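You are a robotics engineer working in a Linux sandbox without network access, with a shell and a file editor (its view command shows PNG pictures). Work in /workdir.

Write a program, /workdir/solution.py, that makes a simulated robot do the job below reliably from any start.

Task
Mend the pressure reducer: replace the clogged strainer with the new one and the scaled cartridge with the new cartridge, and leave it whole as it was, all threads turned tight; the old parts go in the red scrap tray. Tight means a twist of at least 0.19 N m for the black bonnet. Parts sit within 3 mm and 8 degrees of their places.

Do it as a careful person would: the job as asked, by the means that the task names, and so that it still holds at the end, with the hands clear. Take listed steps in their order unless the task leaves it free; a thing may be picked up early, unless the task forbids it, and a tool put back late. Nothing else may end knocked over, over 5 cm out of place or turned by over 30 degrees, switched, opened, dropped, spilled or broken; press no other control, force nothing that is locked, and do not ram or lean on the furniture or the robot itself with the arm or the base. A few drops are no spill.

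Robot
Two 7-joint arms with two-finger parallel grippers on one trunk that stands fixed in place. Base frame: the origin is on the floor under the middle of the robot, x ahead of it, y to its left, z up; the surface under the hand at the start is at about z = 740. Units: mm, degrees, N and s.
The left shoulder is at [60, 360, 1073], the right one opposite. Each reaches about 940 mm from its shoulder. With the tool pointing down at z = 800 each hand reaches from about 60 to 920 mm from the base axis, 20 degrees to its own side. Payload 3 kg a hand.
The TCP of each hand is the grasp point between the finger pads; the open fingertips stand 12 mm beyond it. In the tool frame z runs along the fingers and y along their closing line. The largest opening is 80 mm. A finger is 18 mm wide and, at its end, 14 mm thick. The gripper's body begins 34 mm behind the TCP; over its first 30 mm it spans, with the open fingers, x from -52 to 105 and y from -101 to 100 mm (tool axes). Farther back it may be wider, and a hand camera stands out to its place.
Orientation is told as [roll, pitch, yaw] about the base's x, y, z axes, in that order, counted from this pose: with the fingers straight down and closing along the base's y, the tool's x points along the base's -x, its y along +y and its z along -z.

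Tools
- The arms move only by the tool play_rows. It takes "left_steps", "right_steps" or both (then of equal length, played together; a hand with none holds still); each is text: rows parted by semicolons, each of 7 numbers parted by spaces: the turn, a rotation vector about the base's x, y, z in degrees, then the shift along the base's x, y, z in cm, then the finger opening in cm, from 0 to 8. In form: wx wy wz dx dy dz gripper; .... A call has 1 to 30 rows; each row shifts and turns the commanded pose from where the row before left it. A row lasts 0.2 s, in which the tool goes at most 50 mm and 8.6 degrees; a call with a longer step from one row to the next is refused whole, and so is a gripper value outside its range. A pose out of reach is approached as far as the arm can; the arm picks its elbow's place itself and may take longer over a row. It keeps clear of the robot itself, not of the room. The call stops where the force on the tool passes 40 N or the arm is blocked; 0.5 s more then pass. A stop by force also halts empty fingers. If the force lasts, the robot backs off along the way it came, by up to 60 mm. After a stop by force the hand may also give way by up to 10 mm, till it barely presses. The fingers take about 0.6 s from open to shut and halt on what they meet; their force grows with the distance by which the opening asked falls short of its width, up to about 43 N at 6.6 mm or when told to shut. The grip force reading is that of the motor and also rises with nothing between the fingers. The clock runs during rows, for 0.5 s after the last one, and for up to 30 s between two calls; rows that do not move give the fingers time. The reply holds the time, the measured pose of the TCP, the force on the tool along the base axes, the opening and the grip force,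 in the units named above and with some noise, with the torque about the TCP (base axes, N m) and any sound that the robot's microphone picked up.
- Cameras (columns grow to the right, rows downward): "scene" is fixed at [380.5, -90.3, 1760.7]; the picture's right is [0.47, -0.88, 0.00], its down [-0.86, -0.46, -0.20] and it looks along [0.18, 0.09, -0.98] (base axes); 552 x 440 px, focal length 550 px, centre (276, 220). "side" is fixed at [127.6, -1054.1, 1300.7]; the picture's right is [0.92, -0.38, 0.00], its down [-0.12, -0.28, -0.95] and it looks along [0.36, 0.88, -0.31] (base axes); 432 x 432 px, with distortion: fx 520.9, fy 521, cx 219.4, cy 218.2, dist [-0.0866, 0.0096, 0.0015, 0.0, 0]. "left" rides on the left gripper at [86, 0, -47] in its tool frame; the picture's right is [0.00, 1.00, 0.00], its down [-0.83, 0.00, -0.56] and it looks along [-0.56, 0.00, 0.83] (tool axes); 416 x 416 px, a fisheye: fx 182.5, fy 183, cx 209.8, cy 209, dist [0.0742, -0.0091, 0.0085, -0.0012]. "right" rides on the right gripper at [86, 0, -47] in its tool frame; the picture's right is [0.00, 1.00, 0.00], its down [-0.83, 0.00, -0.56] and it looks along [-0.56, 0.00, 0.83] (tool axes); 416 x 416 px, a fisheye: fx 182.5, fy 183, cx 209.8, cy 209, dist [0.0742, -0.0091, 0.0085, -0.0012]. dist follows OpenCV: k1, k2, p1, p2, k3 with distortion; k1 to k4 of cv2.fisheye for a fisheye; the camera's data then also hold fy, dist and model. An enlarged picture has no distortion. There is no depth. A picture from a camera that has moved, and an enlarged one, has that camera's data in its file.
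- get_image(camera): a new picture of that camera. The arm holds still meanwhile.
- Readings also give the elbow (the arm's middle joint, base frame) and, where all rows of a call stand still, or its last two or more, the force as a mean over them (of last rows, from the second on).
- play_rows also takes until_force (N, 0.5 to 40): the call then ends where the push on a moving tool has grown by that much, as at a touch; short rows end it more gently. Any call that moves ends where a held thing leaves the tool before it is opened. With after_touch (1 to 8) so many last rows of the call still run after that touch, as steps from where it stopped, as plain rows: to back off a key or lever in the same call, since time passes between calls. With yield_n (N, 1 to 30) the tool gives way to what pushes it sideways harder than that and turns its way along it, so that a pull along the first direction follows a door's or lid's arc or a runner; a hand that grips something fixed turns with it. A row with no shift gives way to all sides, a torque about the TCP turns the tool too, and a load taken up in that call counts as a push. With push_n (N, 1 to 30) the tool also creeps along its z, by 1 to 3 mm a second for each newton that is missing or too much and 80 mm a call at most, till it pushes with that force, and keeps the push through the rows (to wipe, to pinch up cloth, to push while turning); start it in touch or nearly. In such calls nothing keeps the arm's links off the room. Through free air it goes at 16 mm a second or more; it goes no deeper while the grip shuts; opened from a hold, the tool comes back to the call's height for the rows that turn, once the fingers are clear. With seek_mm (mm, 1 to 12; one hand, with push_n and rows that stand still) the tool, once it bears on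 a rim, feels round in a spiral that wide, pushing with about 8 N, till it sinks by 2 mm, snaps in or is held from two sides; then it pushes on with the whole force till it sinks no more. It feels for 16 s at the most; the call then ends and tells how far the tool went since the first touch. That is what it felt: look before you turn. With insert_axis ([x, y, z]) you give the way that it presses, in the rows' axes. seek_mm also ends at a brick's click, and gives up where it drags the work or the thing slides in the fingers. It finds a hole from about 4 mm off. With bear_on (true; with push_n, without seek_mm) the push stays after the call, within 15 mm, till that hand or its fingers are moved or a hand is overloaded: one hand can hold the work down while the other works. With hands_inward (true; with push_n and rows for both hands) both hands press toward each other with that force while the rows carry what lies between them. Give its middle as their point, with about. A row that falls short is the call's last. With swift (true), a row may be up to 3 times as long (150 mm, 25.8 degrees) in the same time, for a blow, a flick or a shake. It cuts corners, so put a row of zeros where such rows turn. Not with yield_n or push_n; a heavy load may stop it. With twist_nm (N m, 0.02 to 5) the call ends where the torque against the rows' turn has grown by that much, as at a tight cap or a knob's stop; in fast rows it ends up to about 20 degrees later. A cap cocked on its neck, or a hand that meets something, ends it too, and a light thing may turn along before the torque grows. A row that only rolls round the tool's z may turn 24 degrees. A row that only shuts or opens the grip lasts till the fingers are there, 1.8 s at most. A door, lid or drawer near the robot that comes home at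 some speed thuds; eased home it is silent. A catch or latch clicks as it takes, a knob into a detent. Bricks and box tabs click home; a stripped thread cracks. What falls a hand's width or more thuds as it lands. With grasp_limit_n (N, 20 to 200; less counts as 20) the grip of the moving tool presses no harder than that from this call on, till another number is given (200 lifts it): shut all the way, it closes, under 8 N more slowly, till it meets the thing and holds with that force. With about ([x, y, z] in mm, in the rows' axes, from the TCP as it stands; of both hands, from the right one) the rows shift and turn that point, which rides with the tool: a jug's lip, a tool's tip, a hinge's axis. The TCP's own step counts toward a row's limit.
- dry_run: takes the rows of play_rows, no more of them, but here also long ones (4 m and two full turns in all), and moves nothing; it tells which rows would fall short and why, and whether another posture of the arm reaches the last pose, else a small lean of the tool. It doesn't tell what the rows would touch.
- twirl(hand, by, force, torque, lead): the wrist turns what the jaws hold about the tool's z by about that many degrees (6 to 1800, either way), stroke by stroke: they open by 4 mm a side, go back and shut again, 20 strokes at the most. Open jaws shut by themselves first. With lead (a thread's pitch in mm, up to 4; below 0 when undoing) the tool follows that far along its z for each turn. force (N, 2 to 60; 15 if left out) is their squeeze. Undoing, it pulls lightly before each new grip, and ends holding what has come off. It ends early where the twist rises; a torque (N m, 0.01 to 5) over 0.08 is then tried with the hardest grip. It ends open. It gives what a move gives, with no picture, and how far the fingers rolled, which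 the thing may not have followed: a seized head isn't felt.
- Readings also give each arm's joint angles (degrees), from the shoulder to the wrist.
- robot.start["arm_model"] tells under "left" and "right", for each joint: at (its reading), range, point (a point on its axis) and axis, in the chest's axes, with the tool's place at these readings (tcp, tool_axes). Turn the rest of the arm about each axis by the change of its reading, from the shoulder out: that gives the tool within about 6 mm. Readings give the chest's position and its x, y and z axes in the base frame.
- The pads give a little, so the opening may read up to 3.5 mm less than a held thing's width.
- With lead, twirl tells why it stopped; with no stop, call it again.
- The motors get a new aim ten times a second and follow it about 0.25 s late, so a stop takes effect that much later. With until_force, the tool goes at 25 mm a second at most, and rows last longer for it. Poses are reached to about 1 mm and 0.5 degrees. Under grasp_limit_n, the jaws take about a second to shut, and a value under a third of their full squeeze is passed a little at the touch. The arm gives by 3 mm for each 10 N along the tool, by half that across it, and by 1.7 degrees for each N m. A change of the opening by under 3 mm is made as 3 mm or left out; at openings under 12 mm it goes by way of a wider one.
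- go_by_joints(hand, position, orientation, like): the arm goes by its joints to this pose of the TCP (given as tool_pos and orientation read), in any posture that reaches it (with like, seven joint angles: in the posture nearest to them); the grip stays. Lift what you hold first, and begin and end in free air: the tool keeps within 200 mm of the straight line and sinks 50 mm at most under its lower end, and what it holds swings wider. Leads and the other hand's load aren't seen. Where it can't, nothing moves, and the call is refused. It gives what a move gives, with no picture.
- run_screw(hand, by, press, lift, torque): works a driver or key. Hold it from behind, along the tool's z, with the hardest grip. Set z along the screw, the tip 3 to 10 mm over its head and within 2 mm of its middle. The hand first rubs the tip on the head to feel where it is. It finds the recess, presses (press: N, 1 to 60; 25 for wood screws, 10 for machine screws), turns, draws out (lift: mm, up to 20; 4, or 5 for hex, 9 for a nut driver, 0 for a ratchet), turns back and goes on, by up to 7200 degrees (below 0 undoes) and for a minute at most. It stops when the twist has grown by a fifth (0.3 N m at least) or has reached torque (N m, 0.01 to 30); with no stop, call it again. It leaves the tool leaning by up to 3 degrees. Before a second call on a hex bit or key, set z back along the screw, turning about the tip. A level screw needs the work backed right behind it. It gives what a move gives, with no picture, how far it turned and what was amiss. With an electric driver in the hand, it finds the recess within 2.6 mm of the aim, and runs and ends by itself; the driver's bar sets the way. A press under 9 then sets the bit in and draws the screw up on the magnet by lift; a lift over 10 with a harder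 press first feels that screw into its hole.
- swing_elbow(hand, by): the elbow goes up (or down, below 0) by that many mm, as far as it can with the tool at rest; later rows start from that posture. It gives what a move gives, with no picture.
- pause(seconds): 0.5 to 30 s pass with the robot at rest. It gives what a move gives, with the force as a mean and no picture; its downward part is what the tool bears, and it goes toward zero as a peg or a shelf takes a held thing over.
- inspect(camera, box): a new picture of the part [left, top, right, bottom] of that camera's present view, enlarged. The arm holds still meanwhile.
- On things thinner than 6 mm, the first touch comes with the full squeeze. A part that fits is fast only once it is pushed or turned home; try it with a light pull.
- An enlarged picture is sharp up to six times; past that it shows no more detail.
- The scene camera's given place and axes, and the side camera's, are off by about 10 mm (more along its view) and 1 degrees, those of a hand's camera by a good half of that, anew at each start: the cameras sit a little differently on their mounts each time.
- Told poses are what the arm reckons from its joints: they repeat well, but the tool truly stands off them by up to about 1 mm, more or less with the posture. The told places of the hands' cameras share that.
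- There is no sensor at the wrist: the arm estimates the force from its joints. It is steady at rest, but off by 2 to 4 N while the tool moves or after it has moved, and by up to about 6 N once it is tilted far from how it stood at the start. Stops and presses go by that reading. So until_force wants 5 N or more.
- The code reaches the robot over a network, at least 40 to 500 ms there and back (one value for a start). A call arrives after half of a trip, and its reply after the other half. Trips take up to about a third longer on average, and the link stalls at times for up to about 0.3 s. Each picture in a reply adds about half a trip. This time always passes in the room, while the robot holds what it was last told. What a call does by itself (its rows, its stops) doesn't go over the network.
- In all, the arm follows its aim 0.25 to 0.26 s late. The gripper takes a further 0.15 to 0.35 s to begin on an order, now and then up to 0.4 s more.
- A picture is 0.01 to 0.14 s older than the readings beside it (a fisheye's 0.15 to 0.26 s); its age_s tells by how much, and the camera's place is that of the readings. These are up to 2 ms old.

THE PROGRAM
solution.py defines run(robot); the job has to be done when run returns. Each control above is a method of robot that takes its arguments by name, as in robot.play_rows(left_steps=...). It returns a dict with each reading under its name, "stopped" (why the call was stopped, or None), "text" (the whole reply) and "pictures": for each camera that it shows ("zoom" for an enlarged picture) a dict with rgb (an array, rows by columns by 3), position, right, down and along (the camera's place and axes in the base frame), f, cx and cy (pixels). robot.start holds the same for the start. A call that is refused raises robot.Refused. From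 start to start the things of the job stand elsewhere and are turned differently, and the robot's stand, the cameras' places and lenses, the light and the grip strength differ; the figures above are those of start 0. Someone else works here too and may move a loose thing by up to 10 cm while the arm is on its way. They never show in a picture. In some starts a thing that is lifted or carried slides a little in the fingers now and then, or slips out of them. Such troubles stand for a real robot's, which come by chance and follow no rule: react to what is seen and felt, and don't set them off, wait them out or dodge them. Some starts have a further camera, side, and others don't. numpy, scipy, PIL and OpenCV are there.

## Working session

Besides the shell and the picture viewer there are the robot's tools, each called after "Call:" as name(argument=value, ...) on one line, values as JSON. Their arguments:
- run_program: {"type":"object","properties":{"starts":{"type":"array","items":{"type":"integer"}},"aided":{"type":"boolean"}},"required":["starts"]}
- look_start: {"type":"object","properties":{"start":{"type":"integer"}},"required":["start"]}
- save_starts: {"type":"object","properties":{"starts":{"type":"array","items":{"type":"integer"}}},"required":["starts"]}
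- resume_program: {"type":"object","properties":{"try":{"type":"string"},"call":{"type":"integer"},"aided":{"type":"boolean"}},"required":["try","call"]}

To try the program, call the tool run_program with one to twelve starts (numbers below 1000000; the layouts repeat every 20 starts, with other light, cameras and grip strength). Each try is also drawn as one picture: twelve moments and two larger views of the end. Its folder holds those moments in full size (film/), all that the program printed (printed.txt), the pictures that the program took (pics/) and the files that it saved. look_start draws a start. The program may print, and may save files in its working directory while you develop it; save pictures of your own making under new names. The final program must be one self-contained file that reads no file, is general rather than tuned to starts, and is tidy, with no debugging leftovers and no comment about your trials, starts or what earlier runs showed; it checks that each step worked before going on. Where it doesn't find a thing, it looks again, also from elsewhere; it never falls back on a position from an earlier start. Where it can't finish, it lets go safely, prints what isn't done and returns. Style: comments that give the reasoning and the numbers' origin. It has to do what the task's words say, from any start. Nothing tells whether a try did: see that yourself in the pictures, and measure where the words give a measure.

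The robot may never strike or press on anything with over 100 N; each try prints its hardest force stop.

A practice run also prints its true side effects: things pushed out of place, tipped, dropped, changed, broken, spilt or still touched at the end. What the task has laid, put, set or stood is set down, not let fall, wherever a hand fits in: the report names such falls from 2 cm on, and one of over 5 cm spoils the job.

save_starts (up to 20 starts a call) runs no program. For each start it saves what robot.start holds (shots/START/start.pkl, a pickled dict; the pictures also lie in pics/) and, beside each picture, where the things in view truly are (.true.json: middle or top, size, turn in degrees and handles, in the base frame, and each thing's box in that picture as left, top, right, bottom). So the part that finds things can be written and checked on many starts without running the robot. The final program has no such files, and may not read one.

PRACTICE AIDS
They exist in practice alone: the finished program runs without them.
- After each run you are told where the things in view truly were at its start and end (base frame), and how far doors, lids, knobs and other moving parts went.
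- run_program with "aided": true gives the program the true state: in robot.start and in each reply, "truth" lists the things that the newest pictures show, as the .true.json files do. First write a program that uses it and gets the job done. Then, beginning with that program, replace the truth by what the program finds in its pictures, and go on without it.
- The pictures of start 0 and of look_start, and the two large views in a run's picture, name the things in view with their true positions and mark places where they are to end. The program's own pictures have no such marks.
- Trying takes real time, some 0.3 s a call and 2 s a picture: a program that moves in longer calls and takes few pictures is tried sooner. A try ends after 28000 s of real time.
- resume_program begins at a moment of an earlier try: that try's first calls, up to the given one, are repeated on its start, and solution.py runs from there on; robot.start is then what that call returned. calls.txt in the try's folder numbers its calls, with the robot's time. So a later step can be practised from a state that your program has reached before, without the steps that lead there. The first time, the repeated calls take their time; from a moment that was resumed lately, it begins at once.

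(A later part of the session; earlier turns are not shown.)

```bash
cd /workdir/runs/018_start0; cut -c1-190 log.txt | head -150
```

```text
   5.6     fit #1 bonnet sc 0.61 foot [537.4 -35.1 796.5] tilt 0.2 shift [ 1.3  0.8 -9.5] err [ 2.3 -0.2 -9.5] 0
   9.1     fit #2 bonnet sc 0.59 foot [537.3 -35.9 796.7] tilt 0.3 shift [-0.3 -0.6  0.2] err [ 2.  -0.8 -9.3] 0
  12.3     fit #3 bonnet sc 0.58 foot [535.6 -37.1 796.2] tilt 0.4 shift [-1.5 -1.  -0.5] err [ 0.5 -1.7 -9.8] 0
  15.8     fit #4 bonnet sc 0.58 foot [535.3 -31.2 799.1] tilt 0.1 shift [-0.1  3.3  0.6] err [ 0.2  3.8 -6.9] 0
  19.2     fit #5 bonnet sc 0.6 foot [534.6 -34.3 804.4] tilt 0.6 shift [-0.8 -0.1  0.3] err [-0.9  0.7 -1.6] 0
  21.8     fit #6 bonnet sc 0.57 foot [535.3 -34.8 804.4] tilt 0.4 shift [ 0.  -0.4  0. ] err [-0.1  0.2 -1.6] 0
  25.2     fit #7 bonnet sc 0.57 foot [535.7 -34.7 804. ] tilt 0.4 shift [ 0.4 -0.4 -0.3] err [ 0.4  0.  -2. ] 0
  28.6     fit #8 bonnet sc 0.59 foot [535.7 -34.3 804.2] tilt 0.5 shift [ 0.2 -0.1 -0.1] err [ 0.6  0.4 -1.8] 0
  32.1     fit #9 bonnet sc 0.58 foot [535.1 -34.1 804.2] tilt 0.4 shift [-0.1  0.3 -0.1] err [ 0.4  0.8 -1.8] 0
  53.3   find_tray None [ 621.3  -34.8 1038.4] [0. 0. 0.] 79.9
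  53.3   tray [482.7 180.7 738.3] 14.61 [481.0, 180.0, 744.0] 15.0
  53.3 FIND NEW STRAINER [ 621.3  -34.8 1038.4] [0. 0. 0.] 79.9
  53.3     fit #16 new strainer sc 0.18 foot [ 618.1 -152.7  771.8] tilt 118.9 hd -1 shift [-0.3  1.4 -1.9] err [-3.8 -4.   3.4] 0
  53.3     fit #16 new strainer sc 0.46 foot [ 644.9 -160.9  745.1] tilt 25.1 hd 118 shift [-0.4  0.9  1.8] err [ 2.1 -4.6  3.8] 0
  53.3     fit #16 new strainer sc 0.19 foot [ 619.6 -139.3  776.9] tilt 120.2 hd -28 shift [2.  1.3 2.7] err [-4.6  1.8  8. ] 0
  53.3     fit #16 new strainer sc 0.24 foot [ 641.8 -127.8  772.4] tilt 118.2 hd -88 shift [-2.   0.5 -1.1] err [3.5 4.  4.2] 0
  53.3     fit #16 new strainer sc 0.24 foot [ 640.  -175.8  750.9] tilt 50.7 hd 91 shift [-1.8 -0.2  2.4] err [  0.6 -11.7   4.3] 0
  53.3   found True cpu 3.26
  53.3 FIND NEW CARTRIDGE [ 621.3  -34.8 1038.4] [0. 0. 0.] 79.9
  53.3     fit #18 new cartridge sc 0.36 foot [627.6   8.4 740. ] tilt 24.4 hd -150 shift [ 1.6  0.8 -1.7] err [ 4.   1.3 -2.1] 0
  53.3     fit #18 new cartridge sc 0.36 foot [624.6   9.2 737.9] tilt 20.8 hd -140 shift [ 1.1  1.  -3.1] err [ 3.5  1.5 -3.5] 0
  53.3     fit #18 new cartridge sc 0.0 foot [624.3  -8.  738. ] tilt 20.7 hd 138 shift [ 1.1  0.4 -3. ] err [ 3.5 -2.  -3.4] 0
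  53.3     fit #18 new cartridge sc 0.0 foot [603.6  13.7 737.1] tilt 23.2 hd -49 shift [ 1.8  0.5 -4.4] err [-1.8  4.  -4.8] 0
  53.3     fit #18 new cartridge sc 0.0 foot [600.   -7.  739.2] tilt 21.4 hd 28 shift [-0.  -0.4 -1.9] err [-3.5 -2.9 -2.3] 0
  53.3     fit #19 new cartridge sc 0.05 foot [555.2   3.  801.4] tilt 25.6 hd -180 shift [2.9 1.4 3.1] err [-70.6   1.9  59. ] 0
  53.3     fit #19 new cartridge sc 0.05 foot [555.2   3.  801.4] tilt 25.6 hd -180 shift [2.9 1.4 3.1] err [-70.6   1.9  59. ] 0
  53.3     fit #19 new cartridge sc 0.04 foot [567.4 -14.4 802.7] tilt 51.4 hd 151 shift [ 4.8 -1.6  0. ] err [-65.7  -4.1  52.1] 0
  53.3     fit #19 new cartridge sc 0.03 foot [517.2  -1.5 801.9] tilt 25.6 hd 16 shift [-1.   0.6  3.5] err [-83.5   1.1  59.5] 0
  53.3     fit #19 new cartridge sc 0.04 foot [557.1  28.4 805.9] tilt 52.7 hd -134 shift [-1.6  4.   2.7] err [-72.1  10.5  54.8] 0
  53.3     fit #20 new cartridge sc 0.23 foot [ 649.7 -415.3  778.9] tilt 120.7 hd -57 shift [-0.  -2.2  4. ] err [  50.4 -437.7   -5.2] 0
  53.3     fit #20 new cartridge sc 0.19 foot [ 652.4 -421.5  770.7] tilt 120.4 hd -106 shift [-5.9  0.5 -4. ] err [  32.5 -447.   -13.3] 0
  53.3     fit #20 new cartridge sc 0.19 foot [ 654.6 -418.3  770.7] tilt 122.6 hd -77 shift [-0.4  3.9 -4.9] err [  47.  -443.5  -14.2] 0
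  53.3     fit #20 new cartridge sc 0.19 foot [ 634.  -428.7  770.6] tilt 118.4 hd -31 shift [ 4.7  4.3 -3.2] err [  43.2 -443.2  -12.4] 0
  53.3     fit #20 new cartridge sc 0.14 foot [ 651.8 -412.1  776.4] tilt 122.5 hd -61 shift [-5.4 -2.3  0.8] err [  51.  -434.8   -8.5] 0
  53.3     fit #21 new cartridge sc 0.02 foot [553.8 -63.  799.2] tilt 25.2 hd -150 shift [3.5 1.1 1.2] err [-70.1 -70.4  56.9] 0
  53.3     fit #21 new cartridge sc 0.0 foot [539.3 -69.  794. ] tilt 3.9 shift [ 5.4  3.4 -0.5] err [-74.2 -68.   54.5] 0
  53.3     fit #21 new cartridge sc 0.01 foot [569.9 -64.1 803. ] tilt 50.7 hd -163 shift [ 5.6 -0.2  0.8] err [-64.9 -71.7  52.7] 0
  53.3     fit #21 new cartridge sc 0.02 foot [560.4 -83.6 801. ] tilt 52.4 hd 151 shift [-2.4  4.3 -1.9] err [-72.9 -73.2  50. ] 0
  53.3     fit #21 new cartridge sc 0.01 foot [547.1 -82.6 796.5] tilt 24.6 hd 120 shift [-1.5  4.6 -1.4] err [-72.1 -72.9  54.4] 0
  75.4     fit #23 new cartridge sc 0.08 foot [ 723.6 -381.2  773.4] tilt 119.1 hd -60 shift [-3.  -1.  -0.7] err [ 123.5 -404.5   -9.9] 0
  75.4     fit #23 new cartridge sc 0.07 foot [ 717.8 -396.9  772.4] tilt 123.0 hd -42 shift [-0.2  1.1 -3.4] err [ 123.3 -414.4  -12.7] 0
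  75.4     fit #23 new cartridge sc 0.08 foot [ 736.5 -381.3  773.4] tilt 118.7 hd -58 shift [-1.3 -0.8 -0.5] err [ 137.1 -404.3   -9.7] 0
  75.4     fit #23 new cartridge sc 0.07 foot [ 720.2 -375.2  777.2] tilt 119.5 hd -61 shift [5.  1.7 2.9] err [ 119.4 -398.8   -6.3] 0
  75.4     fit #23 new cartridge sc 0.02 foot [ 733.3 -389.3  766.8] tilt 98.9 hd -43 shift [ 3.1 -0.7  4.1] err [ 141.5 -410.2   -6.8] 0
  75.4     fit #24 new cartridge sc 0.14 foot [628.6   1.2 746.4] tilt 22.5 hd -177 shift [-2.1 -0.8  5. ] err [ 4.4 -0.3  4.6] 0
  75.4     fit #24 new cartridge sc 0.18 foot [629.4   5.8 744. ] tilt 23.5 hd -162 shift [1.8 0.6 2.5] err [5.2 1.1 2.1] 0
  75.4     fit #24 new cartridge sc 0.0 foot [615.3  21.5 742.1] tilt 27.1 hd -92 shift [ 1.3  3.6 -0.2] err [ 1.8  7.1 -0.6] 0
  75.4     fit #24 new cartridge sc 0.16 foot [617.5 -13.2 744.2] tilt 25.6 hd 94 shift [0.1 1.  2.2] err [ 3.6 -1.5  1.8] 0
  75.4     fit #24 new cartridge sc 0.0 foot [595.8   4.6 741. ] tilt 23.0 hd -15 shift [-0.5  0.1 -0.5] err [-6.   0.6 -0.9] 0
  75.4     fit #25 new cartridge sc 0.09 foot [ 749.9 -381.6  773.3] tilt 118.7 hd -60 shift [ 3.3  2.5 -0.6] err [ 149.8 -405.    -9.9] 0
  75.4     fit #25 new cartridge sc 0.06 foot [ 752.6 -395.4  775.9] tilt 118.9 hd -46 shift [-1.  -1.5  1.9] err [ 157.5 -415.    -7.3] 0
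  75.4     fit #25 new cartridge sc 0.09 foot [ 740.9 -381.3  773.5] tilt 118.9 hd -60 shift [ 0.4 -0.1 -0.5] err [ 140.9 -404.6   -9.8] 0
  75.4     fit #25 new cartridge sc 0.03 foot [ 732.2 -385.5  760.4] tilt 95.3 hd -46 shift [ 5.3  3.  -0.4] err [ 139.8 -407.5  -11.3] 0
  75.4     fit #25 new cartridge sc 0.09 foot [ 753.8 -375.8  777.3] tilt 118.8 hd -59 shift [-4.4 -3.5  3.3] err [ 154.  -398.9   -5.9] 0
  75.4     fit #26 new cartridge sc 0.11 foot [ 787.7 -377.7  776. ] tilt 119.4 hd -61 shift [4.7 2.2 1.7] err [ 187.2 -401.2   -7.5] 0
  75.4     fit #26 new cartridge sc 0.09 foot [ 784.8 -387.8  774.8] tilt 119.9 hd -46 shift [4.2 2.3 0.4] err [ 189.7 -407.1   -8.9] 0
  75.4     fit #26 new cartridge sc 0.08 foot [ 768.9 -379.7  782.1] tilt 122.1 hd -43 shift [ 3.6 -0.4  6.7] err [ 174.  -397.9   -2.5] 0
  75.4     fit #26 new cartridge sc 0.08 foot [ 789.1 -373.4  780.8] tilt 117.7 hd -46 shift [-0.2 -1.8  7.3] err [ 194.3 -393.2   -1.9] 0
  75.4     fit #26 new cartridge sc 0.03 foot [ 758.9 -394.6  763.8] tilt 94.7 hd -44 shift [-3.5 -3.7  3.3] err [ 166.9 -416.2   -7.6] 0
  92.4     fit #28 new cartridge sc 0.35 foot [628.    7.4 740.5] tilt 24.5 hd -153 shift [ 1.6  0.4 -1.2] err [ 4.   0.9 -1.6] 0
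  92.4     fit #28 new cartridge sc 0.37 foot [623.5   8.8 737.6] tilt 19.2 hd -138 shift [ 0.8  0.7 -3.1] err [ 3.3  1.3 -3.5] 0
  92.4     fit #28 new cartridge sc 0.0 foot [624.1  -8.2 738.2] tilt 20.4 hd 138 shift [ 1.   0.2 -2.7] err [ 3.4 -2.3 -3.1] 0
  92.4     fit #28 new cartridge sc 0.0 foot [607.3   9.2 739.5] tilt 17.2 hd -54 shift [ 3.  -2.4 -0.9] err [-0.5  1.2 -1.4] 0
  92.4     fit #28 new cartridge sc 0.0 foot [601.4  -6.3 736.3] tilt 19.1 hd 27 shift [ 0.6 -0.4 -4.4] err [-3.  -2.8 -4.8] 0
  92.4     fit #29 new cartridge sc 0.03 foot [555.6  -2.2 799.2] tilt 24.5 hd -178 shift [ 3.9 -4.1  1.1] err [-69.7  -3.6  57. ] 0
  92.4     fit #29 new cartridge sc 0.03 foot [555.6  -2.2 799.2] tilt 24.5 hd -178 shift [ 3.9 -4.1  1.1] err [-69.7  -3.6  57. ] 0
  92.4     fit #29 new cartridge sc 0.04 foot [567.3 -14.4 802. ] tilt 51.4 hd 151 shift [ 4.8 -1.7 -0.6] err [-65.8  -4.2  51.4] 0
  92.4     fit #29 new cartridge sc 0.03 foot [518.7  -1.9 797.6] tilt 25.3 hd 19 shift [ 0.2  0.6 -0.7] err [-82.3   1.2  55.3] 0
  92.4     fit #29 new cartridge sc 0.04 foot [557.1  27.3 805.9] tilt 51.5 hd -135 shift [-1.6  3.4  3.2] err [-72.1   9.9  55.2] 0
  92.4     fit #30 new cartridge sc 0.21 foot [ 650.  -415.6  779.3] tilt 121.5 hd -58 shift [-0.1 -2.4  4.2] err [  50.3 -437.9   -5.1] 0
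  92.4     fit #30 new cartridge sc 0.19 foot [ 652.2 -421.4  771.2] tilt 120.3 hd -106 shift [-6.1  0.6 -3.4] err [  32.3 -446.9  -12.7] 0
  92.4     fit #30 new cartridge sc 0.18 foot [ 654.4 -418.1  771.3] tilt 122.4 hd -78 shift [-0.7  4.1 -4.3] err [  46.8 -443.4  -13.5] 0
  92.4     fit #30 new cartridge sc 0.17 foot [ 634.1 -430.1  768.8] tilt 117.6 hd -32 shift [ 4.8  2.4 -4.7] err [  43.2 -445.1  -13.9] 0
  92.4     fit #30 new cartridge sc 0.14 foot [ 651.8 -412.6  776.3] tilt 122.4 hd -60 shift [-5.3 -2.7  0.8] err [  51.1 -435.2   -8.5] 0
  92.4     fit #31 new cartridge sc 0.02 foot [549.5 -63.2 798. ] tilt 23.8 hd -147 shift [0.  0.8 0.2] err [-73.5 -70.7  56. ] 0
  92.4     fit #31 new cartridge sc 0.02 foot [531.1 -67.1 796. ] tilt 2.0 shift [-1.5  3.8  1.5] err [-81.1 -67.6  56.5] 0
  92.4     fit #31 new cartridge sc 0.02 foot [569.9 -64.3 802.7] tilt 50.8 hd -163 shift [ 5.6 -0.4  0.5] err [-64.9 -71.9  52.3] 0
  92.4     fit #31 new cartridge sc 0.02 foot [560.  -83.5 802.1] tilt 51.5 hd 150 shift [-2.5  4.4 -0.4] err [-73.1 -73.1  51.5] 0
  92.4     fit #31 new cartridge sc 0.01 foot [546.7 -81.8 794.7] tilt 24.5 hd 120 shift [-1.8  5.3 -3.2] err [-72.4 -72.2  52.6] 0
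 105.6     fit #33 new cartridge sc 0.31 foot [629.7   7.  746. ] tilt 25.1 hd -157 shift [2.7 0.6 4.1] err [5.2 1.1 3.7] 0
 105.6     fit #33 new cartridge sc 0.31 foot [629.8   7.  745.8] tilt 25.2 hd -157 shift [-0.2  0.6  3.9] err [5.3 1.1 3.5] 0
 105.6     fit #33 new cartridge sc 0.24 foot [622.8  -8.1 744.8] tilt 20.1 hd 142 shift [-3.6 -0.4  3.9] err [ 1.8 -2.9  3.5] 0
 105.6     fit #33 new cartridge sc 0.08 foot [598.5   3.2 738.3] tilt 21.8 hd -10 shift [-0.1 -0.3 -2.9] err [-3.7  0.2 -3.3] 0
 105.6     fit #33 new cartridge sc 0.0 foot [649.    4.2 746.4] tilt 53.5 hd -173 shift [ 1.  -0.1 -0.8] err [12.4  0.4 -5.1] 0
 105.6     fit #34 new cartridge sc 0.19 foot [ 651.  -416.3  780.5] tilt 124.6 hd -60 shift [-0.3 -2.8  3.9] err [  50.1 -438.3   -5.3] 0
 105.6     fit #34 new cartridge sc 0.16 foot [ 653.1 -422.2  772. ] tilt 120.6 hd -105 shift [-4.9 -0.3 -2.8] err [  33.5 -447.8  -12.1] 0
 105.6     fit #34 new cartridge sc 0.16 foot [ 645.2 -419.3  771.2] tilt 120.7 hd -61 shift [ 6.   4.9 -3.6] err [  44.4 -442.6  -12.8] 0
 105.6     fit #34 new cartridge sc 0.17 foot [ 654.2 -422.3  774.6] tilt 122.9 hd -60 shift [-5.8 -3.2 -1.1] err [  53.6 -444.7  -10.4] 0
 105.6     fit #34 new cartridge sc 0.12 foot [ 630.  -435.6  770.9] tilt 119.3 hd -17 shift [ 3.1  3.4 -3.3] err [  41.6 -444.1  -12.5] 0
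 105.6     fit #35 new cartridge sc 0.02 foot [ 721.3 -398.3  773.5] tilt 120.6 hd -61 shift [ 2.4  2.  -1.3] err [ 120.8 -421.5  -10.5] 0
 105.6     fit #35 new cartridge sc 0.01 foot [ 730.6 -390.4  778.1] tilt 118.4 hd -60 shift [3.2 0.7 4.3] err [ 130.7 -413.8   -4.9] 0
 105.6     fit #35 new cartridge sc 0.04 foot [ 696.7 -396.4  774.8] tilt 120.5 hd -45 shift [-4.8 -4.   0. ] err [ 101.6 -415.4   -9.2] 0
 105.6     fit #35 new cartridge sc 0.07 foot [ 707.5 -412.   772.9] tilt 124.2 hd -59 shift [-5.3 -1.4 -3.5] err [ 107.2 -433.9  -12.7] 0
 105.6     fit #35 new cartridge sc 0.0 foot [ 701.4 -417.1  758.9] tilt 81.6 hd -44 shift [ 3.  -2.9  7.1] err [ 109.4 -438.4   -5.8] 0
 117.3     fit #37 new cartridge sc 0.41 foot [623.9 -11.7 742.6] tilt 22.0 hd 131 shift [ 1.1 -1.   1.4] err [ 3.6 -4.4  1. ] 0
 117.3     fit #37 new cartridge sc 0.67 foot [614.   -0.1 737.2] tilt 0.3 shift [ 1.4 -0.7 -1.1] err [ 0.9 -1.1 -2.3] 0
 117.3     fit #37 new cartridge sc 0.42 foot [625.2 -12.6 740. ] tilt 22.6 hd 133 shift [-1.   4.2 -1.4] err [ 4.5 -5.3 -1.8] 0
 117.3     fit #37 new cartridge sc 0.0 foot [642.4 -16.4 750.5] tilt 49.9 hd 150 shift [1.3 0.2 4.8] err [ 9.8 -6.3  0.5] 0
 117.3     fit #37 new cartridge sc 0.0 foot [614.1 -34.8 752.5] tilt 51.1 hd 89 shift [-1.1 -0.3  6.3] err [  1.3 -12.8   2. ] 0
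 117.3   found True cpu 38.93
 117.3   feel_bench None [ 595.7  115.7 1038.1] [-0.2  0.2 -0.1] 79.9
 117.3     chose [695.5  45.5 760.3] [0 0 0] cost 7.16 clear 20
 138.6      >> [696.1, 46.1, 752.5] [-0.1, 0.0, 0.0] 19.8 [-0.1, -2.2, 0.2] ['stopped in row 13 (right hand): the force on the tool changed by as much as was asked; the commanded pose now ']
 139.9 SURVEY [535.5 -34.5 741. ] mount [1.11, 4.56, -9.68, -0.03, 0.05, -0.15] pipes 89
 139.9 PICK BONNET [694.1  45.2 760. ] [-0.1 -0.1  0. ] 19.8
 139.9     chose [535.5 -34.5 880. ] [0 0 5] cost 0.15 clear 20
 144.9     fit #39 bonnet sc 0.58 foot [535.7 -34.4 807.4] tilt 0.5 shift [-0.2  0.2  0.3] err [0.3 0.7 1.3] 0
 153.6   unscrew bonnet [535.1 -34.7 880.4] [0.2 0.1 5. ] 35.6
 153.6     fit #40 bonnet sc 0.56 foot [535.7 -34.3 807.1] tilt 0.5 shift [ 0.   0.1 -0.3] err [0.3 0.8 1.1] 0
 228.1   park bonnet [534.6 -34.2 898.5] [ -0.1   0.1 184.9] 35.3
 228.1     chose [680.2 -34.3 814.4] [  0.   0. 185.] cost 1.85 clear 20
 228.1   spot [144.   0.   0.] [  0.   0. 185.] cpu 1.08
 242.7   lower bonnet [680.2 -34.5 826. ] [  0.   -0.1 185.2] 35.0
 242.7     fit #42 bonnet sc 0.49 foot [679.8 -34.2 753.6] tilt 0.4 shift [0.2 0.5 0.9] err [1.1 0.5 0.6] 0
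 248.1     fit #43 bonnet sc 0.47 foot [679.9 -34.2 741.2] tilt 0.5 shift [ 0.2 -0.2 -0.1] err [0.3 0.5 1.2] 0
 248.1   short by 0.21
 248.1   release bonnet [680.2 -34.3 813.7] [  0.1  -0.1 185.2] 35.0
 253.5     fit #44 bonnet sc 0.53 foot [679.3 -34.1 741.1] tilt 0.3 shift [-0.3  0.  -0.1] err [ 0.5 -0.2  1.1] 0
 253.5 PICK SPRING PLATE [679.7 -34.7 868.4] [  0.   -0.2 185.2] 61.1
 253.5     chose [535.5 -34.5 890.8] [  0   0 185] cost 1.85 clear 20
 258.6     fit #46 spring plate sc 0.58 foot [535.6 -34.6 866.2] tilt 0.4 shift [ 0.3 -0.2  0.2] err [0.7 0.4 1.2] 0
 266.2   park spring plate [535.9 -34.6 891.4] [  0.   -0.2 184.7] 12.9
 266.2     chose [615.4  61.4 766.2] [ 0.  0. 80.] cost 2.9 clear 20
 266.2   spot [80. 96.  0.] [ 0.  0. 80.] cpu 0.66
 278.8   lower spring plate [615.5  61.5 778.1] [ 0.1  0.2 79.8] 12.9
 278.8     fit #48 spring plate sc 0.57 foot [615.9  62.7 752.6] tilt 1.0 shift [ 0.3  1.  -0.3] err [-0.2  0.6  0.6] 0
 283.9     fit #49 spring plate sc 0.45 foot [615.6  60.2 741.7] tilt 1.1 shift [-0.3 -1.5  0.6] err [ 0.4 -0.9  1.7] 0
 283.9   short by 0.56
 283.9   release spring plate [615.4  60.5 766.5] [ 0.   0.1 79.8] 12.9
 288.9     fit #50 spring plate sc 0.59 foot [615.6  60.4 741.7] tilt 0.8 shift [-0.1  0.2  0.1] err [ 0.5 -0.6  1.7] 0
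 288.9 PICK SPRING [615.1  60.1 812. ] [ 0.   0.1 80.3] 37.0
 288.9     chose [535.5 -34.5 872. ] [ 0  0 80] cost 0.8 clear 20
 294.0     fit #52 spring sc 0.48 foot [534.9 -32.8 831.4] tilt 1.1 shift [-0.3  1.5 -1.6] err [ 0.2  2.  -1.5] 0
 301.6   park spring [535.3 -33.  870.4] [-0.2  0.1 79.9] 23.8
 301.6     chose [599.8 -97.9 780. ] [  0.   0. 170.] cost 3.5 clear 16
 301.6   spot [ 64. -64.   0.] [  0.   0. 170.] cpu 0.57
 312.9   lower spring [599.6 -97.9 792. ] [  0.2   0.1 170.2] 23.4
 312.9     fit #54 spring sc 0.4 foot [602.2 -99.1 754.9] tilt 2.4 shift [ 3.3 -0.5  1.9] err [ 1.9 -0.7 -0. ] 0
 318.0      >> [595.3, -97.1, 778.7] [-0.1, 1.7, 170.1] 23.4 [-0.3, -1.1, -0.2] ['stopped in row 8 (right hand): the force on the tool changed by as much as was asked; the commanded pose now
 318.0     fit #55 spring sc 0.42 foot [599.8 -98.  742.2] tilt 0.8 shift [1.  0.  0.5] err [3.1 0.1 1.3] 1
 318.0   short by 1.2
 318.0   release spring [595.3 -97.1 778.7] [ -0.1   1.7 170.1] 23.4
 323.0     fit #56 spring sc 0.51 foot [597.  -97.6 740. ] tilt 0.4 shift [-2.8  0.5 -2.2] err [-1.   0.5 -0.9] 0
 323.0 PICK SLIP RING [595.7 -97.3 824.2] [ -0.1   1.7 170.1] 36.3
 323.0     chose [535.5 -34.5 843.8] [  0   0 170] cost 1.7 clear 20
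 327.4     fit #58 slip ring sc 0.68 foot [535.2 -34.6 829.5] tilt 0.7 shift [-0.2 -0.2 -0.5] err [0.2 0.4 0.5] 0
 335.1   park slip ring [535.  -35.4 843.4] [  0.    0.1 169.9] 36.6
 335.1     chose [599.5 140.7 754.7] [  0.   0. 185.] cost 2.15 clear 20
 335.1   spot [ 64. 176.   0.] [  0.   0. 185.] cpu 0.62
 347.3   lower slip ring [599.5 140.7 766.7] [  0.   -0.1 184.9] 36.6
```

```bash
cd /workdir/runs/018_start0; cut -c1-170 log.txt | sed -n '150,900p' | grep -v "^ *[0-9.]*     fit .* sc 0.[0-2]" | head -190
```

```text
 347.3   lower slip ring [599.5 140.7 766.7] [  0.   -0.1 184.9] 36.6
 347.3     fit #60 slip ring sc 0.62 foot [600.9 140.6 754.2] tilt 0.4 shift [ 1.5 -0.9  1.4] err [0.9 0.6 1.2] 0
 352.6      >> [598.5, 141.5, 754.4] [0.0, -0.1, -174.6] 36.6 [-1.0, -3.0, 1.4] ['stopped in row 7 (right hand): the force on the tool changed by as much as was asked; th
 352.6     fit #61 slip ring sc 0.66 foot [599.5 141.4 741.2] tilt 0.5 shift [-0.4 -0.  -0.7] err [1.5 0.4 1.2] 0
 352.6   short by 0.46
 352.6   release slip ring [598.5 141.5 754.4] [  0.   -0.1 185.4] 36.6
 357.8     fit #62 slip ring sc 0.71 foot [598.9 141.7 741. ] tilt 0.3 shift [-0.6  0.3 -0.2] err [0.9 0.7 1. ] 0
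 357.8 PICK OLD CARTRIDGE [598.4 141.2 799.7] [  0.   -0.1 185.3] 49.5
 357.8     chose [535.5 -34.5 847. ] [  0   0 185] cost 1.86 clear 20
 363.4     fit #64 old cartridge sc 0.56 foot [535.3 -34.9 789.8] tilt 0.2 shift [-0.1 -0.5 -0.2] err [0.3 0.  1.3] 0
 371.1   scrap old cartridge [535.7 -35.1 847.3] [  0.    0.  185.1] 14.2
 371.1     chose NONE
 371.1     chose NONE
 371.1     chose [505.8 186.4 819.8] [  0.   0. 110.] cost 2.6 clear 16
 380.6   find_tray old cartridge [506.4 186.  859.8] [ -0.1   0.  109.9] 14.2
 380.6   tray [482.1 180.1 741. ] 14.58 [481.0, 180.0, 744.0] 15.0
 384.1   lower old cartridge [505.9 186.3 831.4] [ -0.1   0.  109.9] 14.2
 384.1     fit #67 old cartridge sc 0.57 foot [506.  186.8 774.1] tilt 0.5 shift [-0.1 -0.   0.1] err [-0.2 -0.3  0.6] 0
 388.8     fit #68 old cartridge sc 0.59 foot [506.  187.  761.3] tilt 0.5 shift [ 0.  -0.2  0.4] err [-0.1 -0.2  0.8] 0
 388.8   short by -1.03
 388.8   release old cartridge [505.9 186.6 818.2] [ -0.1   0.  109.9] 14.2
 394.0 FIND OLD CARTRIDGE [505.5 186.8 863.6] [  0.4   0.1 109.9] 50.2
 394.0     fit #71 old cartridge sc 0.3 foot [506.  186.  819.2] tilt 178.4 hd 97 shift [-0.1  2.8 -1.1] err [-0.1 -0.1 16.7] 0
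 505.9   found False cpu 68.16
 505.9 FIND OLD STRAINER [ 505.3 -164.4 1020.9] [-0.1  0.   0.1] 50.2
 505.9     fit #120 old strainer sc 0.65 foot [536.8 -34.6 783.6] tilt 0.2 shift [ 1.2 -0.1 -1.4] err [1.7 0.4 0.1] 0
 505.9     fit #120 old strainer sc 0.35 foot [545.3 -21.5 789.7] tilt 28.9 hd -124 shift [ 1.5 -0.8 -0.9] err [4.9 5.7 3.8] 0
 505.9   found True cpu 1.77
 505.9 PICK OLD STRAINER [ 505.3 -164.4 1020.9] [-0.1  0.   0.1] 50.2
 505.9     chose [536.6 -34.5 827.6] [0 0 5] cost 0.2 clear 20
 527.0     fit #122 old strainer sc 0.64 foot [535.4 -34.4 784.8] tilt 0.1 shift [-1.3  0.3  1.2] err [0.4 0.7 1.3] 0
 535.1   scrap old strainer [535.6 -33.7 828.7] [-0.3 -0.1  5.3] 36.3
 535.1     chose NONE
 535.1     chose [459.3 174.4 788.9] [  0.   0. -10.] cost 0.4 clear 8
 544.9   find_tray old strainer [459.9 174.5 829.3] [ -0.1  -0.1 -10.1] 36.3
 544.9   tray [481.5 181.2 741. ] 14.71 [481.0, 180.0, 744.0] 15.0
 548.5   lower old strainer [459.6 174.3 800.8] [ -0.1  -0.1 -10.1] 36.3
 548.5     fit #125 old strainer sc 0.55 foot [459.6 175.3 757.1] tilt 1.2 shift [-0.   1.3  0.3] err [0.2 0.1 0.6] 1
 553.1     fit #126 old strainer sc 0.55 foot [458.9 174.3 745.1] tilt 1.3 shift [ 0.  -0.  -0.1] err [0.5 1.1 0.6] 1
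 553.1   short by 0.12
 553.1   release old strainer [458.9 173.3 788.9] [ -0.1  -0.1 -10.1] 36.3
 558.3     fit #127 old strainer sc 0.59 foot [458.8 174.5 744.8] tilt 0.6 shift [-0.3  0.2 -0.3] err [0.6 0.5 1.3] 0
 558.3 PICK NEW STRAINER [458.9 172.7 834.5] [  0.3   0.2 -10.1] 50.2
 558.3     chose [ 637.8 -147.5  781.5] [  0.   15.  117.9] cost 8.26 clear 20
 568.2 PRINT Trouble: it is not where it was
 568.2 RECOVER NONE [ 638.  -147.3  826.6] [  0.   15.2 118.2] 50.2
 575.8 FIND NEW STRAINER [ 638.2 -147.5  856.4] [  0.   14.7 118.2] 70.3
 575.8     fit #131 new strainer sc 0.44 foot [ 629.2 -140.3  746.3] tilt 22.8 hd -40 shift [-0.1 -0.6 -1.1] err [-4.   3.8  5.3] 0
 575.8     fit #131 new strainer sc 0.31 foot [ 649.4 -137.3  745.5] tilt 25.5 hd -133 shift [-0.3  1.1 -2.4] err [4.8 5.5 4.1] 0
 575.8   found True cpu 4.07
 575.8 PICK NEW STRAINER [ 638.2 -147.5  856.4] [  0.   14.7 118.2] 70.3
 575.8     chose [ 640.4 -149.8  780.3] [  0.   30.  -40.3] cost 8.73 clear 20
 591.0 PRINT Trouble: it is not where it was
 591.0 RECOVER NONE [ 640.3 -149.5  825.6] [  0.   30.1 -40.4] 50.2
 598.7 FIND NEW STRAINER [ 640.6 -150.2  855.5] [  0.   30.1 -40.4] 70.3
 598.7     fit #135 new strainer sc 0.46 foot [ 654.1 -150.1  744.9] tilt 24.8 hd 176 shift [-1.  -1.3 -2. ] err [ 6.9 -0.5  3.6] 0
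 598.7     fit #135 new strainer sc 0.34 foot [ 635.  -162.2  740.6] tilt 22.4 hd 65 shift [ 0.2 -1.2 -5.9] err [-0.8 -6.5 -0.4] 0
 598.7   found True cpu 2.88
 598.7 PICK NEW STRAINER [ 640.6 -150.2  855.5] [  0.   30.1 -40.4] 70.3
 598.7     chose [ 638.4 -148.9  778.3] [  0.   30.  175.5] cost 10.62 clear 12
 614.2 PRINT Trouble: it is not where it was
 614.2 RECOVER NONE [ 638.3 -149.2  823. ] [  0.2  29.9 175.7] 50.2
 621.7 FIND NEW STRAINER [ 637.9 -148.5  853.2] [  0.2  29.9 175.7] 70.3
 621.7     fit #139 new strainer sc 0.5 foot [ 630.  -153.8  744.8] tilt 17.6 hd 31 shift [1.1 1.8 0.8] err [-4.  -1.7  4.3] 0
 621.7     fit #139 new strainer sc 0.5 foot [ 627.6 -142.7  744.8] tilt 20.8 hd -25 shift [-0.1  0.9  0.4] err [-5.2  3.4  4. ] 0
 621.7   found True cpu 3.39
 621.7 PICK NEW STRAINER [ 637.9 -148.5  853.2] [  0.2  29.9 175.7] 70.3
 621.7     chose [ 640.2 -148.6  778.8] [  0.   40.  -25.2] cost 14.03 clear 4
 637.5     fit #141 new strainer sc 0.32 foot [ 631.4 -144.1  743.2] tilt 18.0 hd -28 shift [ 2.8 -1.4 -1.3] err [-2.3  2.   2.7] 0
 637.5 PRINT Trouble: it is not where it was
 637.5 RECOVER NONE [ 640.2 -148.7  823.8] [ -0.4  40.  -25.5] 50.2
 645.2 FIND NEW STRAINER [ 640.1 -148.3  854.2] [ -0.4  39.9 -25.5] 70.3
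 645.2     fit #143 new strainer sc 0.33 foot [ 631.4 -144.5  742.5] tilt 17.6 hd -27 shift [ 2.9 -1.5 -1.9] err [-2.3  1.8  2.1] 0
 645.2     fit #143 new strainer sc 0.36 foot [ 638.2 -160.8  741.7] tilt 20.1 hd 77 shift [-0.2  0.3 -3.4] err [ 0.7 -5.3  1.1] 0
 645.2     fit #143 new strainer sc 0.44 foot [ 651.7 -144.9  742.5] tilt 19.8 hd -159 shift [-0.3 -1.7 -2.6] err [6.5 1.7 1.9] 0
 645.2     fit #143 new strainer sc 0.36 foot [ 642.2 -150.   769.4] tilt 178.8 hd 6 shift [ -3.2   1.6 -10.4] err [ 3.6 -1.  -9.1] 0
 645.2   found True cpu 3.3
 645.2 PICK NEW STRAINER [ 640.1 -148.3  854.2] [ -0.4  39.9 -25.5] 70.3
 645.2     chose [ 640.2 -149.3  777.4] [  0.  -15.   21.1] cost 4.09 clear 12
 656.9 PRINT Trouble: it is not where it was
 656.9 RECOVER NONE [ 640.5 -149.3  822.8] [  0.2 -14.9  21. ] 50.2
 664.6 FIND NEW STRAINER [ 639.7 -149.3  852.3] [ -0.1 -14.9  21.1] 70.3
 678.4     fit #153 new strainer sc 0.56 foot [ 648.3 -145.6  743.6] tilt 15.4 hd -165 shift [-2.3  0.3  1.5] err [4.2 2.  3.4] 0
 678.4     fit #153 new strainer sc 0.46 foot [ 649.5 -140.9  743.8] tilt 21.4 hd -144 shift [ 1.2 -0.7  0.6] err [4.8 4.  3. ] 0
 678.4     fit #153 new strainer sc 0.3 foot [ 634.  -137.4  744.3] tilt 20.6 hd -65 shift [0.4 0.6 1.1] err [-2.1  5.4  3.6] 0
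 678.4     fit #153 new strainer sc 0.53 foot [ 647.1 -153.2  743. ] tilt 15.1 hd 149 shift [0.3 2.8 0.4] err [ 3.8 -1.5  2.8] 0
 678.4   found True cpu 9.05
 678.4 PICK NEW STRAINER [ 685.2 -146.8  930.8] [0.1 0.2 0. ] 70.3
 678.4     chose [ 638.8 -148.2  779.2] [  0. -15.  15.] cost 2.08 clear 12
 689.2 PRINT Trouble: it is not where it was
 689.2 RECOVER NONE [ 638.5 -148.5  824.4] [  0.2 -15.2  14.8] 50.2
 696.8 FIND NEW STRAINER [ 639.1 -148.2  854.2] [  0.  -14.7  14.8] 70.3
 711.6     fit #163 new strainer sc 0.56 foot [ 647.6 -144.8  740.6] tilt 13.4 hd -157 shift [ 0.2  0.3 -2.8] err [4.5 2.4 0.6] 0
 711.6     fit #163 new strainer sc 0.34 foot [ 643.8 -135.4  741.2] tilt 22.7 hd -106 shift [ 1.5  1.3 -4.3] err [2.7 6.4 0.2] 0
 711.6     fit #163 new strainer sc 0.56 foot [ 649.  -150.6  744. ] tilt 16.7 hd 167 shift [ 0.3  0.6 -0.8] err [ 4.5 -0.4  3.7] 0
 711.6     fit #163 new strainer sc 0.3 foot [ 628.  -145.3  743.4] tilt 20.5 hd -15 shift [ 0.4 -0.  -1.8] err [-4.4  2.   2.7] 0
 711.6   found True cpu 10.51
 711.6 PICK NEW STRAINER [ 683.5 -146.9  931. ] [-0.3 -0.2  0.1] 70.3
 711.6     chose [ 639.7 -148.3  776.6] [  0.  -15.   23.2] cost 2.66 clear 8
 723.1 PRINT Trouble: it is not where it was
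 723.1 RECOVER NONE [ 639.3 -148.4  821.6] [ -0.2 -15.   23.3] 50.2
 730.7 FIND NEW STRAINER [ 639.2 -147.9  851.1] [  0.1 -15.   23.3] 70.3
 745.3     fit #173 new strainer sc 0.55 foot [ 645.6 -144.6  740.6] tilt 10.6 shift [-0.9  0.1  0.2] err [3.6 2.5 0.8] 0
 745.3     fit #173 new strainer sc 0.51 foot [ 648.4 -143.4  743.8] tilt 17.1 hd -152 shift [-0.1 -2.4  1.4] err [4.3 2.9 3.4] 0
 745.3     fit #173 new strainer sc 0.39 foot [ 644.8 -159.1  740.2] tilt 19.3 hd 112 shift [ 1.9 -0.5 -2.4] err [ 3.4 -4.1 -0.4] 0
 745.3   found True cpu 10.14
 745.3 PICK NEW STRAINER [ 683.1 -146.7  930.7] [ 0.1  0.1 -0.1] 70.3
 745.3     chose [ 639.3 -148.6  783.9] [  0   0 -55] cost 1.77 clear 20
 757.1     fit #175 new strainer sc 0.66 foot [ 639.1 -147.8  741.3] tilt 0.3 shift [-3.5 -1.2  1. ] err [0.1 1.3 1.8] 0
 764.5   fit new strainer [ 639.1 -147.3  785.2] [ -0.3   0.2 -55.2] 36.0
 764.5     chose [535.2 -34.  828.9] [  0.   0. -55.] cost 0.55 clear 20
 771.4     fit #176 valve sc 0.48 foot [534.7 -34.5 763.2] tilt 0.5 shift [-0.6  0.   0.2]
 771.4   lower new strainer [535.5 -34.5 869.3] [  0.   -0.2 -55.3] 35.6
 771.4     fit #177 new strainer sc 0.62 foot [535.8 -34.1 822.4] tilt 0.3 shift [ 0.1  0.9 -3. ] err [-0.2  0.9  1.9] 0
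 780.4     fit #178 new strainer sc 0.59 foot [535.8 -34.1 785.1] tilt 0.1 shift [ 0.7 -0.5 -0.8] err [-0.2  1.   0.6] 0
 780.4   short by 0.05
 780.4   release new strainer [534.9 -34.2 832.7] [  0.2   0.1 -54.7] 35.6
 785.6     fit #179 new strainer sc 0.67 foot [534.8 -34.8 785.1] tilt 0.3 shift [-1.1 -0.6  0.1] err [-0.3  0.3  1.6] 0
 785.6 PICK NEW CARTRIDGE [534.1 -33.9 878.4] [  0.2   0.1 -54.7] 49.8
 785.6     chose [613.8  -0.2 798.5] [ 0  0 20] cost 3.29 clear 20
 792.4     fit #181 new cartridge sc 0.65 foot [613.5   1.  740.5] tilt 0.2 shift [-0.4  1.3  0.6] err [0.5 0.1 1. ] 0
 800.2   fit new cartridge [613.2   1.5 799.4] [ 0.  -0.1 19.9] 13.9
 800.2     chose [535.2 -34.  848.9] [ 0.  0. 20.] cost 0.2 clear 20
 806.0     fit #182 new strainer sc 0.67 foot [534.2 -35.2 785.9] tilt 0.1 shift [-0.5 -0.5  0.8] err [-0.8 -0.2  2.4] 0
 806.0   lower new cartridge [535.2 -34.2 894.2] [ 0.  -0.1 19.9] 13.9
 806.0     fit #183 new cartridge sc 0.62 foot [535.1 -33.9 835.8] tilt 0.6 shift [-0.7  0.7  0.5] err [-0.2  0.1  1.3] 0
 816.0     fit #184 new cartridge sc 0.64 foot [535.6 -34.6 789.9] tilt 1.4 shift [ 0.4  0.  -0. ] err [0.9 1.2 1.4] 0
 816.0   short by -0.12
 816.0   release new cartridge [534.9 -35.1 848.3] [ 0.  -0.1 19.9] 13.9
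 821.2     fit #185 new cartridge sc 0.63 foot [535.  -34.8 789.5] tilt 0.1 shift [-0.6 -0.1 -0.4] err [1.  1.3 1. ] 0
 821.2 PICK SLIP RING [534.2 -35.  893.7] [ 0.  -0.1 19.9] 49.8
 821.2     chose [598.9 141.7 754.9] [ 0  0 20] cost 0.24 clear 20
 829.7     fit #187 slip ring sc 0.71 foot [598.2 141.6 741. ] tilt 0.2 shift [-0.7 -0.1 -0.1] err [0.2 0.6 1. ] 0
 837.3   fit slip ring [598.  141.8 754.7] [ 0.  -0.1 20.4] 36.0
 837.3     chose [535.2 -34.2 843.4] [ 0.  0. 20.] cost 0.2 clear 20
 845.1     fit #188 new cartridge sc 0.56 foot [534.8 -34.7 789.3] tilt 0.2 shift [-0.3  0.1 -0.2] err [0.7 1.3 0.8] 0
 845.1   lower slip ring [535.  -34.1 873. ] [ 0.1  0.1 19.8] 36.0
 845.1     fit #189 slip ring sc 0.62 foot [535.2 -33.  858.5] tilt 0.9 shift [-0.   1.3 -0.8] err [0.2 1.  0.5] 0
 852.6     fit #190 slip ring sc 0.55 foot [533.7 -35.5 830.4] tilt 0.2 shift [-1.1 -0.9  1. ] err [-1.3  0.5  1.4] 0
 852.6   short by 0.75
 852.6   release slip ring [534.6 -35.7 843.9] [ 0.   0.  20.4] 36.0
 858.0     fit #191 slip ring sc 0.67 foot [534.4 -35.5 830.7] tilt 0.4 shift [ 0.7 -0.   0.3] err [-0.6  0.5  1.7] 0
 858.0 PICK SPRING [534.4 -35.3 889.4] [ 0.   0.  20.2] 50.2
 858.0     chose [597.  -97.3 779. ] [0 0 5] cost 0.38 clear 8
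 864.6     fit #193 spring sc 0.52 foot [597.4 -97.1 741.2] tilt 0.7 shift [0.4 0.2 1.2] err [-0.6  0.7  0.3] 0
 872.0   fit spring [597.4 -97.7 780. ] [0.1 0.1 4.8] 23.8
 872.0     chose [535.3 -35.1 871.8] [0. 0. 5.] cost 0.05 clear 20
 878.1     fit #194 new cartridge sc 0.58 foot [535.3 -35.  789. ] tilt 0.2 shift [ 0.6 -0.4 -0.3] err [1.3 1.  0.5] 0
 878.1   lower spring [535.3 -34.8 899.1] [0.1 0.1 4.8] 23.8
 878.1     fit #195 spring sc 0.44 foot [537.9 -34.  857.5] tilt 1.2 shift [ 2.3  0.2 -2.8] err [ 1.6  0.8 -2.4] 0
 885.0     fit #196 spring sc 0.42 foot [535.4 -35.3 831.8] tilt 0.8 shift [-0.5  0.3  0.2] err [ 1.1  0.7 -2.1] 1
 885.0   short by -1.19
 885.0   release spring [533.2 -36.  873.2] [-0.4 -0.1  4.8] 23.8
 889.9     fit #197 spring sc 0.5 foot [534.6 -35.8 830.4] tilt 0.7 shift [-0.6 -0.5 -1.4] err [ 0.8  0.2 -2.5] 0
 889.9 PICK SPRING PLATE [532.5 -35.6 918.1] [-0.4 -0.1  4.8] 35.6
 889.9     chose [615.4  60.3 766.6] [ 0  0 80] cost 2.45 clear 20
 899.5     fit #199 spring plate sc 0.6 foot [615.7  60.4 741.7] tilt 0.6 shift [ 0.1 -0.  -0. ] err [ 0.6 -0.6  1.7] 0
 907.9   fit spring plate [616.   59.7 766.1] [ 0.  -0.2 80.2] 12.9
 907.9     chose [535.7 -35.1 890.4] [ 0.  0. 80.] cost 0.8 clear 20
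 915.0     fit #200 spring sc 0.47 foot [533.7 -35.5 831.8] tilt 0.1 shift [-1.1  0.4  1.3] err [-0.2  0.6 -1.1] 0
 915.0   lower spring plate [535.6 -35.2 905.3] [ 0.  -0.2 80.2] 12.9
 915.0     fit #201 spring plate sc 0.5 foot [535.7 -33.8 879.5] tilt 0.7 shift [ 0.4  0.7 -1.4] err [-0.4  0.1  0.5] 0
 920.5     fit #202 spring plate sc 0.6 foot [533.9 -35.3 865.8] tilt 0.3 shift [ 0.1 -0.3  0.4] err [-0.1  0.6  0.8] 0
 920.5   short by -0.19
 920.5   release spring plate [533.7 -36.4 891.3] [ 0.  -0.2 80.2] 12.9
 925.7     fit #203 spring plate sc 0.6 foot [533.4 -35.7 866.1] tilt 0.8 shift [-0.5 -0.2  0.3] err [0.4 0.5 1.1] 0
 925.7 PICK BONNET [533.9 -36.6 937.4] [ 0.  -0.2 79.7] 37.0
 925.7     chose [679.6 -34.2 814.1] [ 0  0 80] cost 0.81 clear 20
 932.7     fit #205 bonnet sc 0.57 foot [679.5 -33.9 741. ] tilt 0.5 shift [-0.4  0.  -0.2] err [ 0.1 -0.2  1. ] 0
 941.6   fit bonnet [678.6 -33.9 814. ] [-0.2  0.2 80.2] 36.0
 941.6     chose [534.8 -34.8 887.1] [ 0.  0. 80.] cost 0.8 clear 20
 949.5     fit #206 valve sc 0.39 foot [535.6 -35.1 763.7] tilt 0.7 shift [ 0.7 -0.3  0.5]
 949.5   lower bonnet [535.1 -34.9 973.5] [ 0.3  0.  79.7] 36.0
 949.5     fit #207 bonnet sc 0.57 foot [534.7 -34.5 900.3] tilt 0.6 shift [-0.7 -0.  -0.2] err [-0.2 -0.1  1.3] 1
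 966.0      >> [535.0, -34.2, 887.3] [0.0, 0.4, 80.2] 36.0 [-3.4, -2.8, -0.5] ['stopped in row 27 (right hand): the force on the tool changed by as much as was asked; the
 966.0     fit #208 bonnet sc 0.55 foot [535.4 -34.3 814. ] tilt 0.5 shift [ 0.3 -0.  -0.1] err [0.  0.4 1. ] 0
 966.0   short by -0.02
 966.0   release bonnet [535.  -34.2 887.3] [ 0.   0.4 80.2] 36.0
 971.3     fit #209 bonnet sc 0.57 foot [535.7 -34.3 813.8] tilt 0.5 shift [-0.  -0.3 -0.2] err [0.4 0.4 0.8] 0
 971.3 PICK BONNET [534.6 -34.2 941.3] [ 0.   0.4 80.2] 61.1
 971.3     chose [535.2 -34.7 886.8] [ 0  0 80] cost 0.91 clear 20
 974.0     fit #211 bonnet sc 0.58 foot [535.8 -34.2 814. ] tilt 0.5 shift [0.1 0.1 0.3] err [0.5 0.5 1. ] 0
 982.1   tighten bonnet [535.1 -34.4 887.3] [ 0.  -0.3 79.8] 36.0
1013.3      >> [535.0, -35.3, 884.8] [-0.2, -0.1, 93.1] 36.3 [-2.9, -0.7, -0.6] ['stopped in row 5 (right hand): the torque grew by the amount asked; the commanded pose i
1019.7       twist -0.04
1023.0       twist -0.19
1024.5       twist -0.07
1026.0       twist -0.27
1027.4       twist -0.07
1028.9       twist 0.02
```

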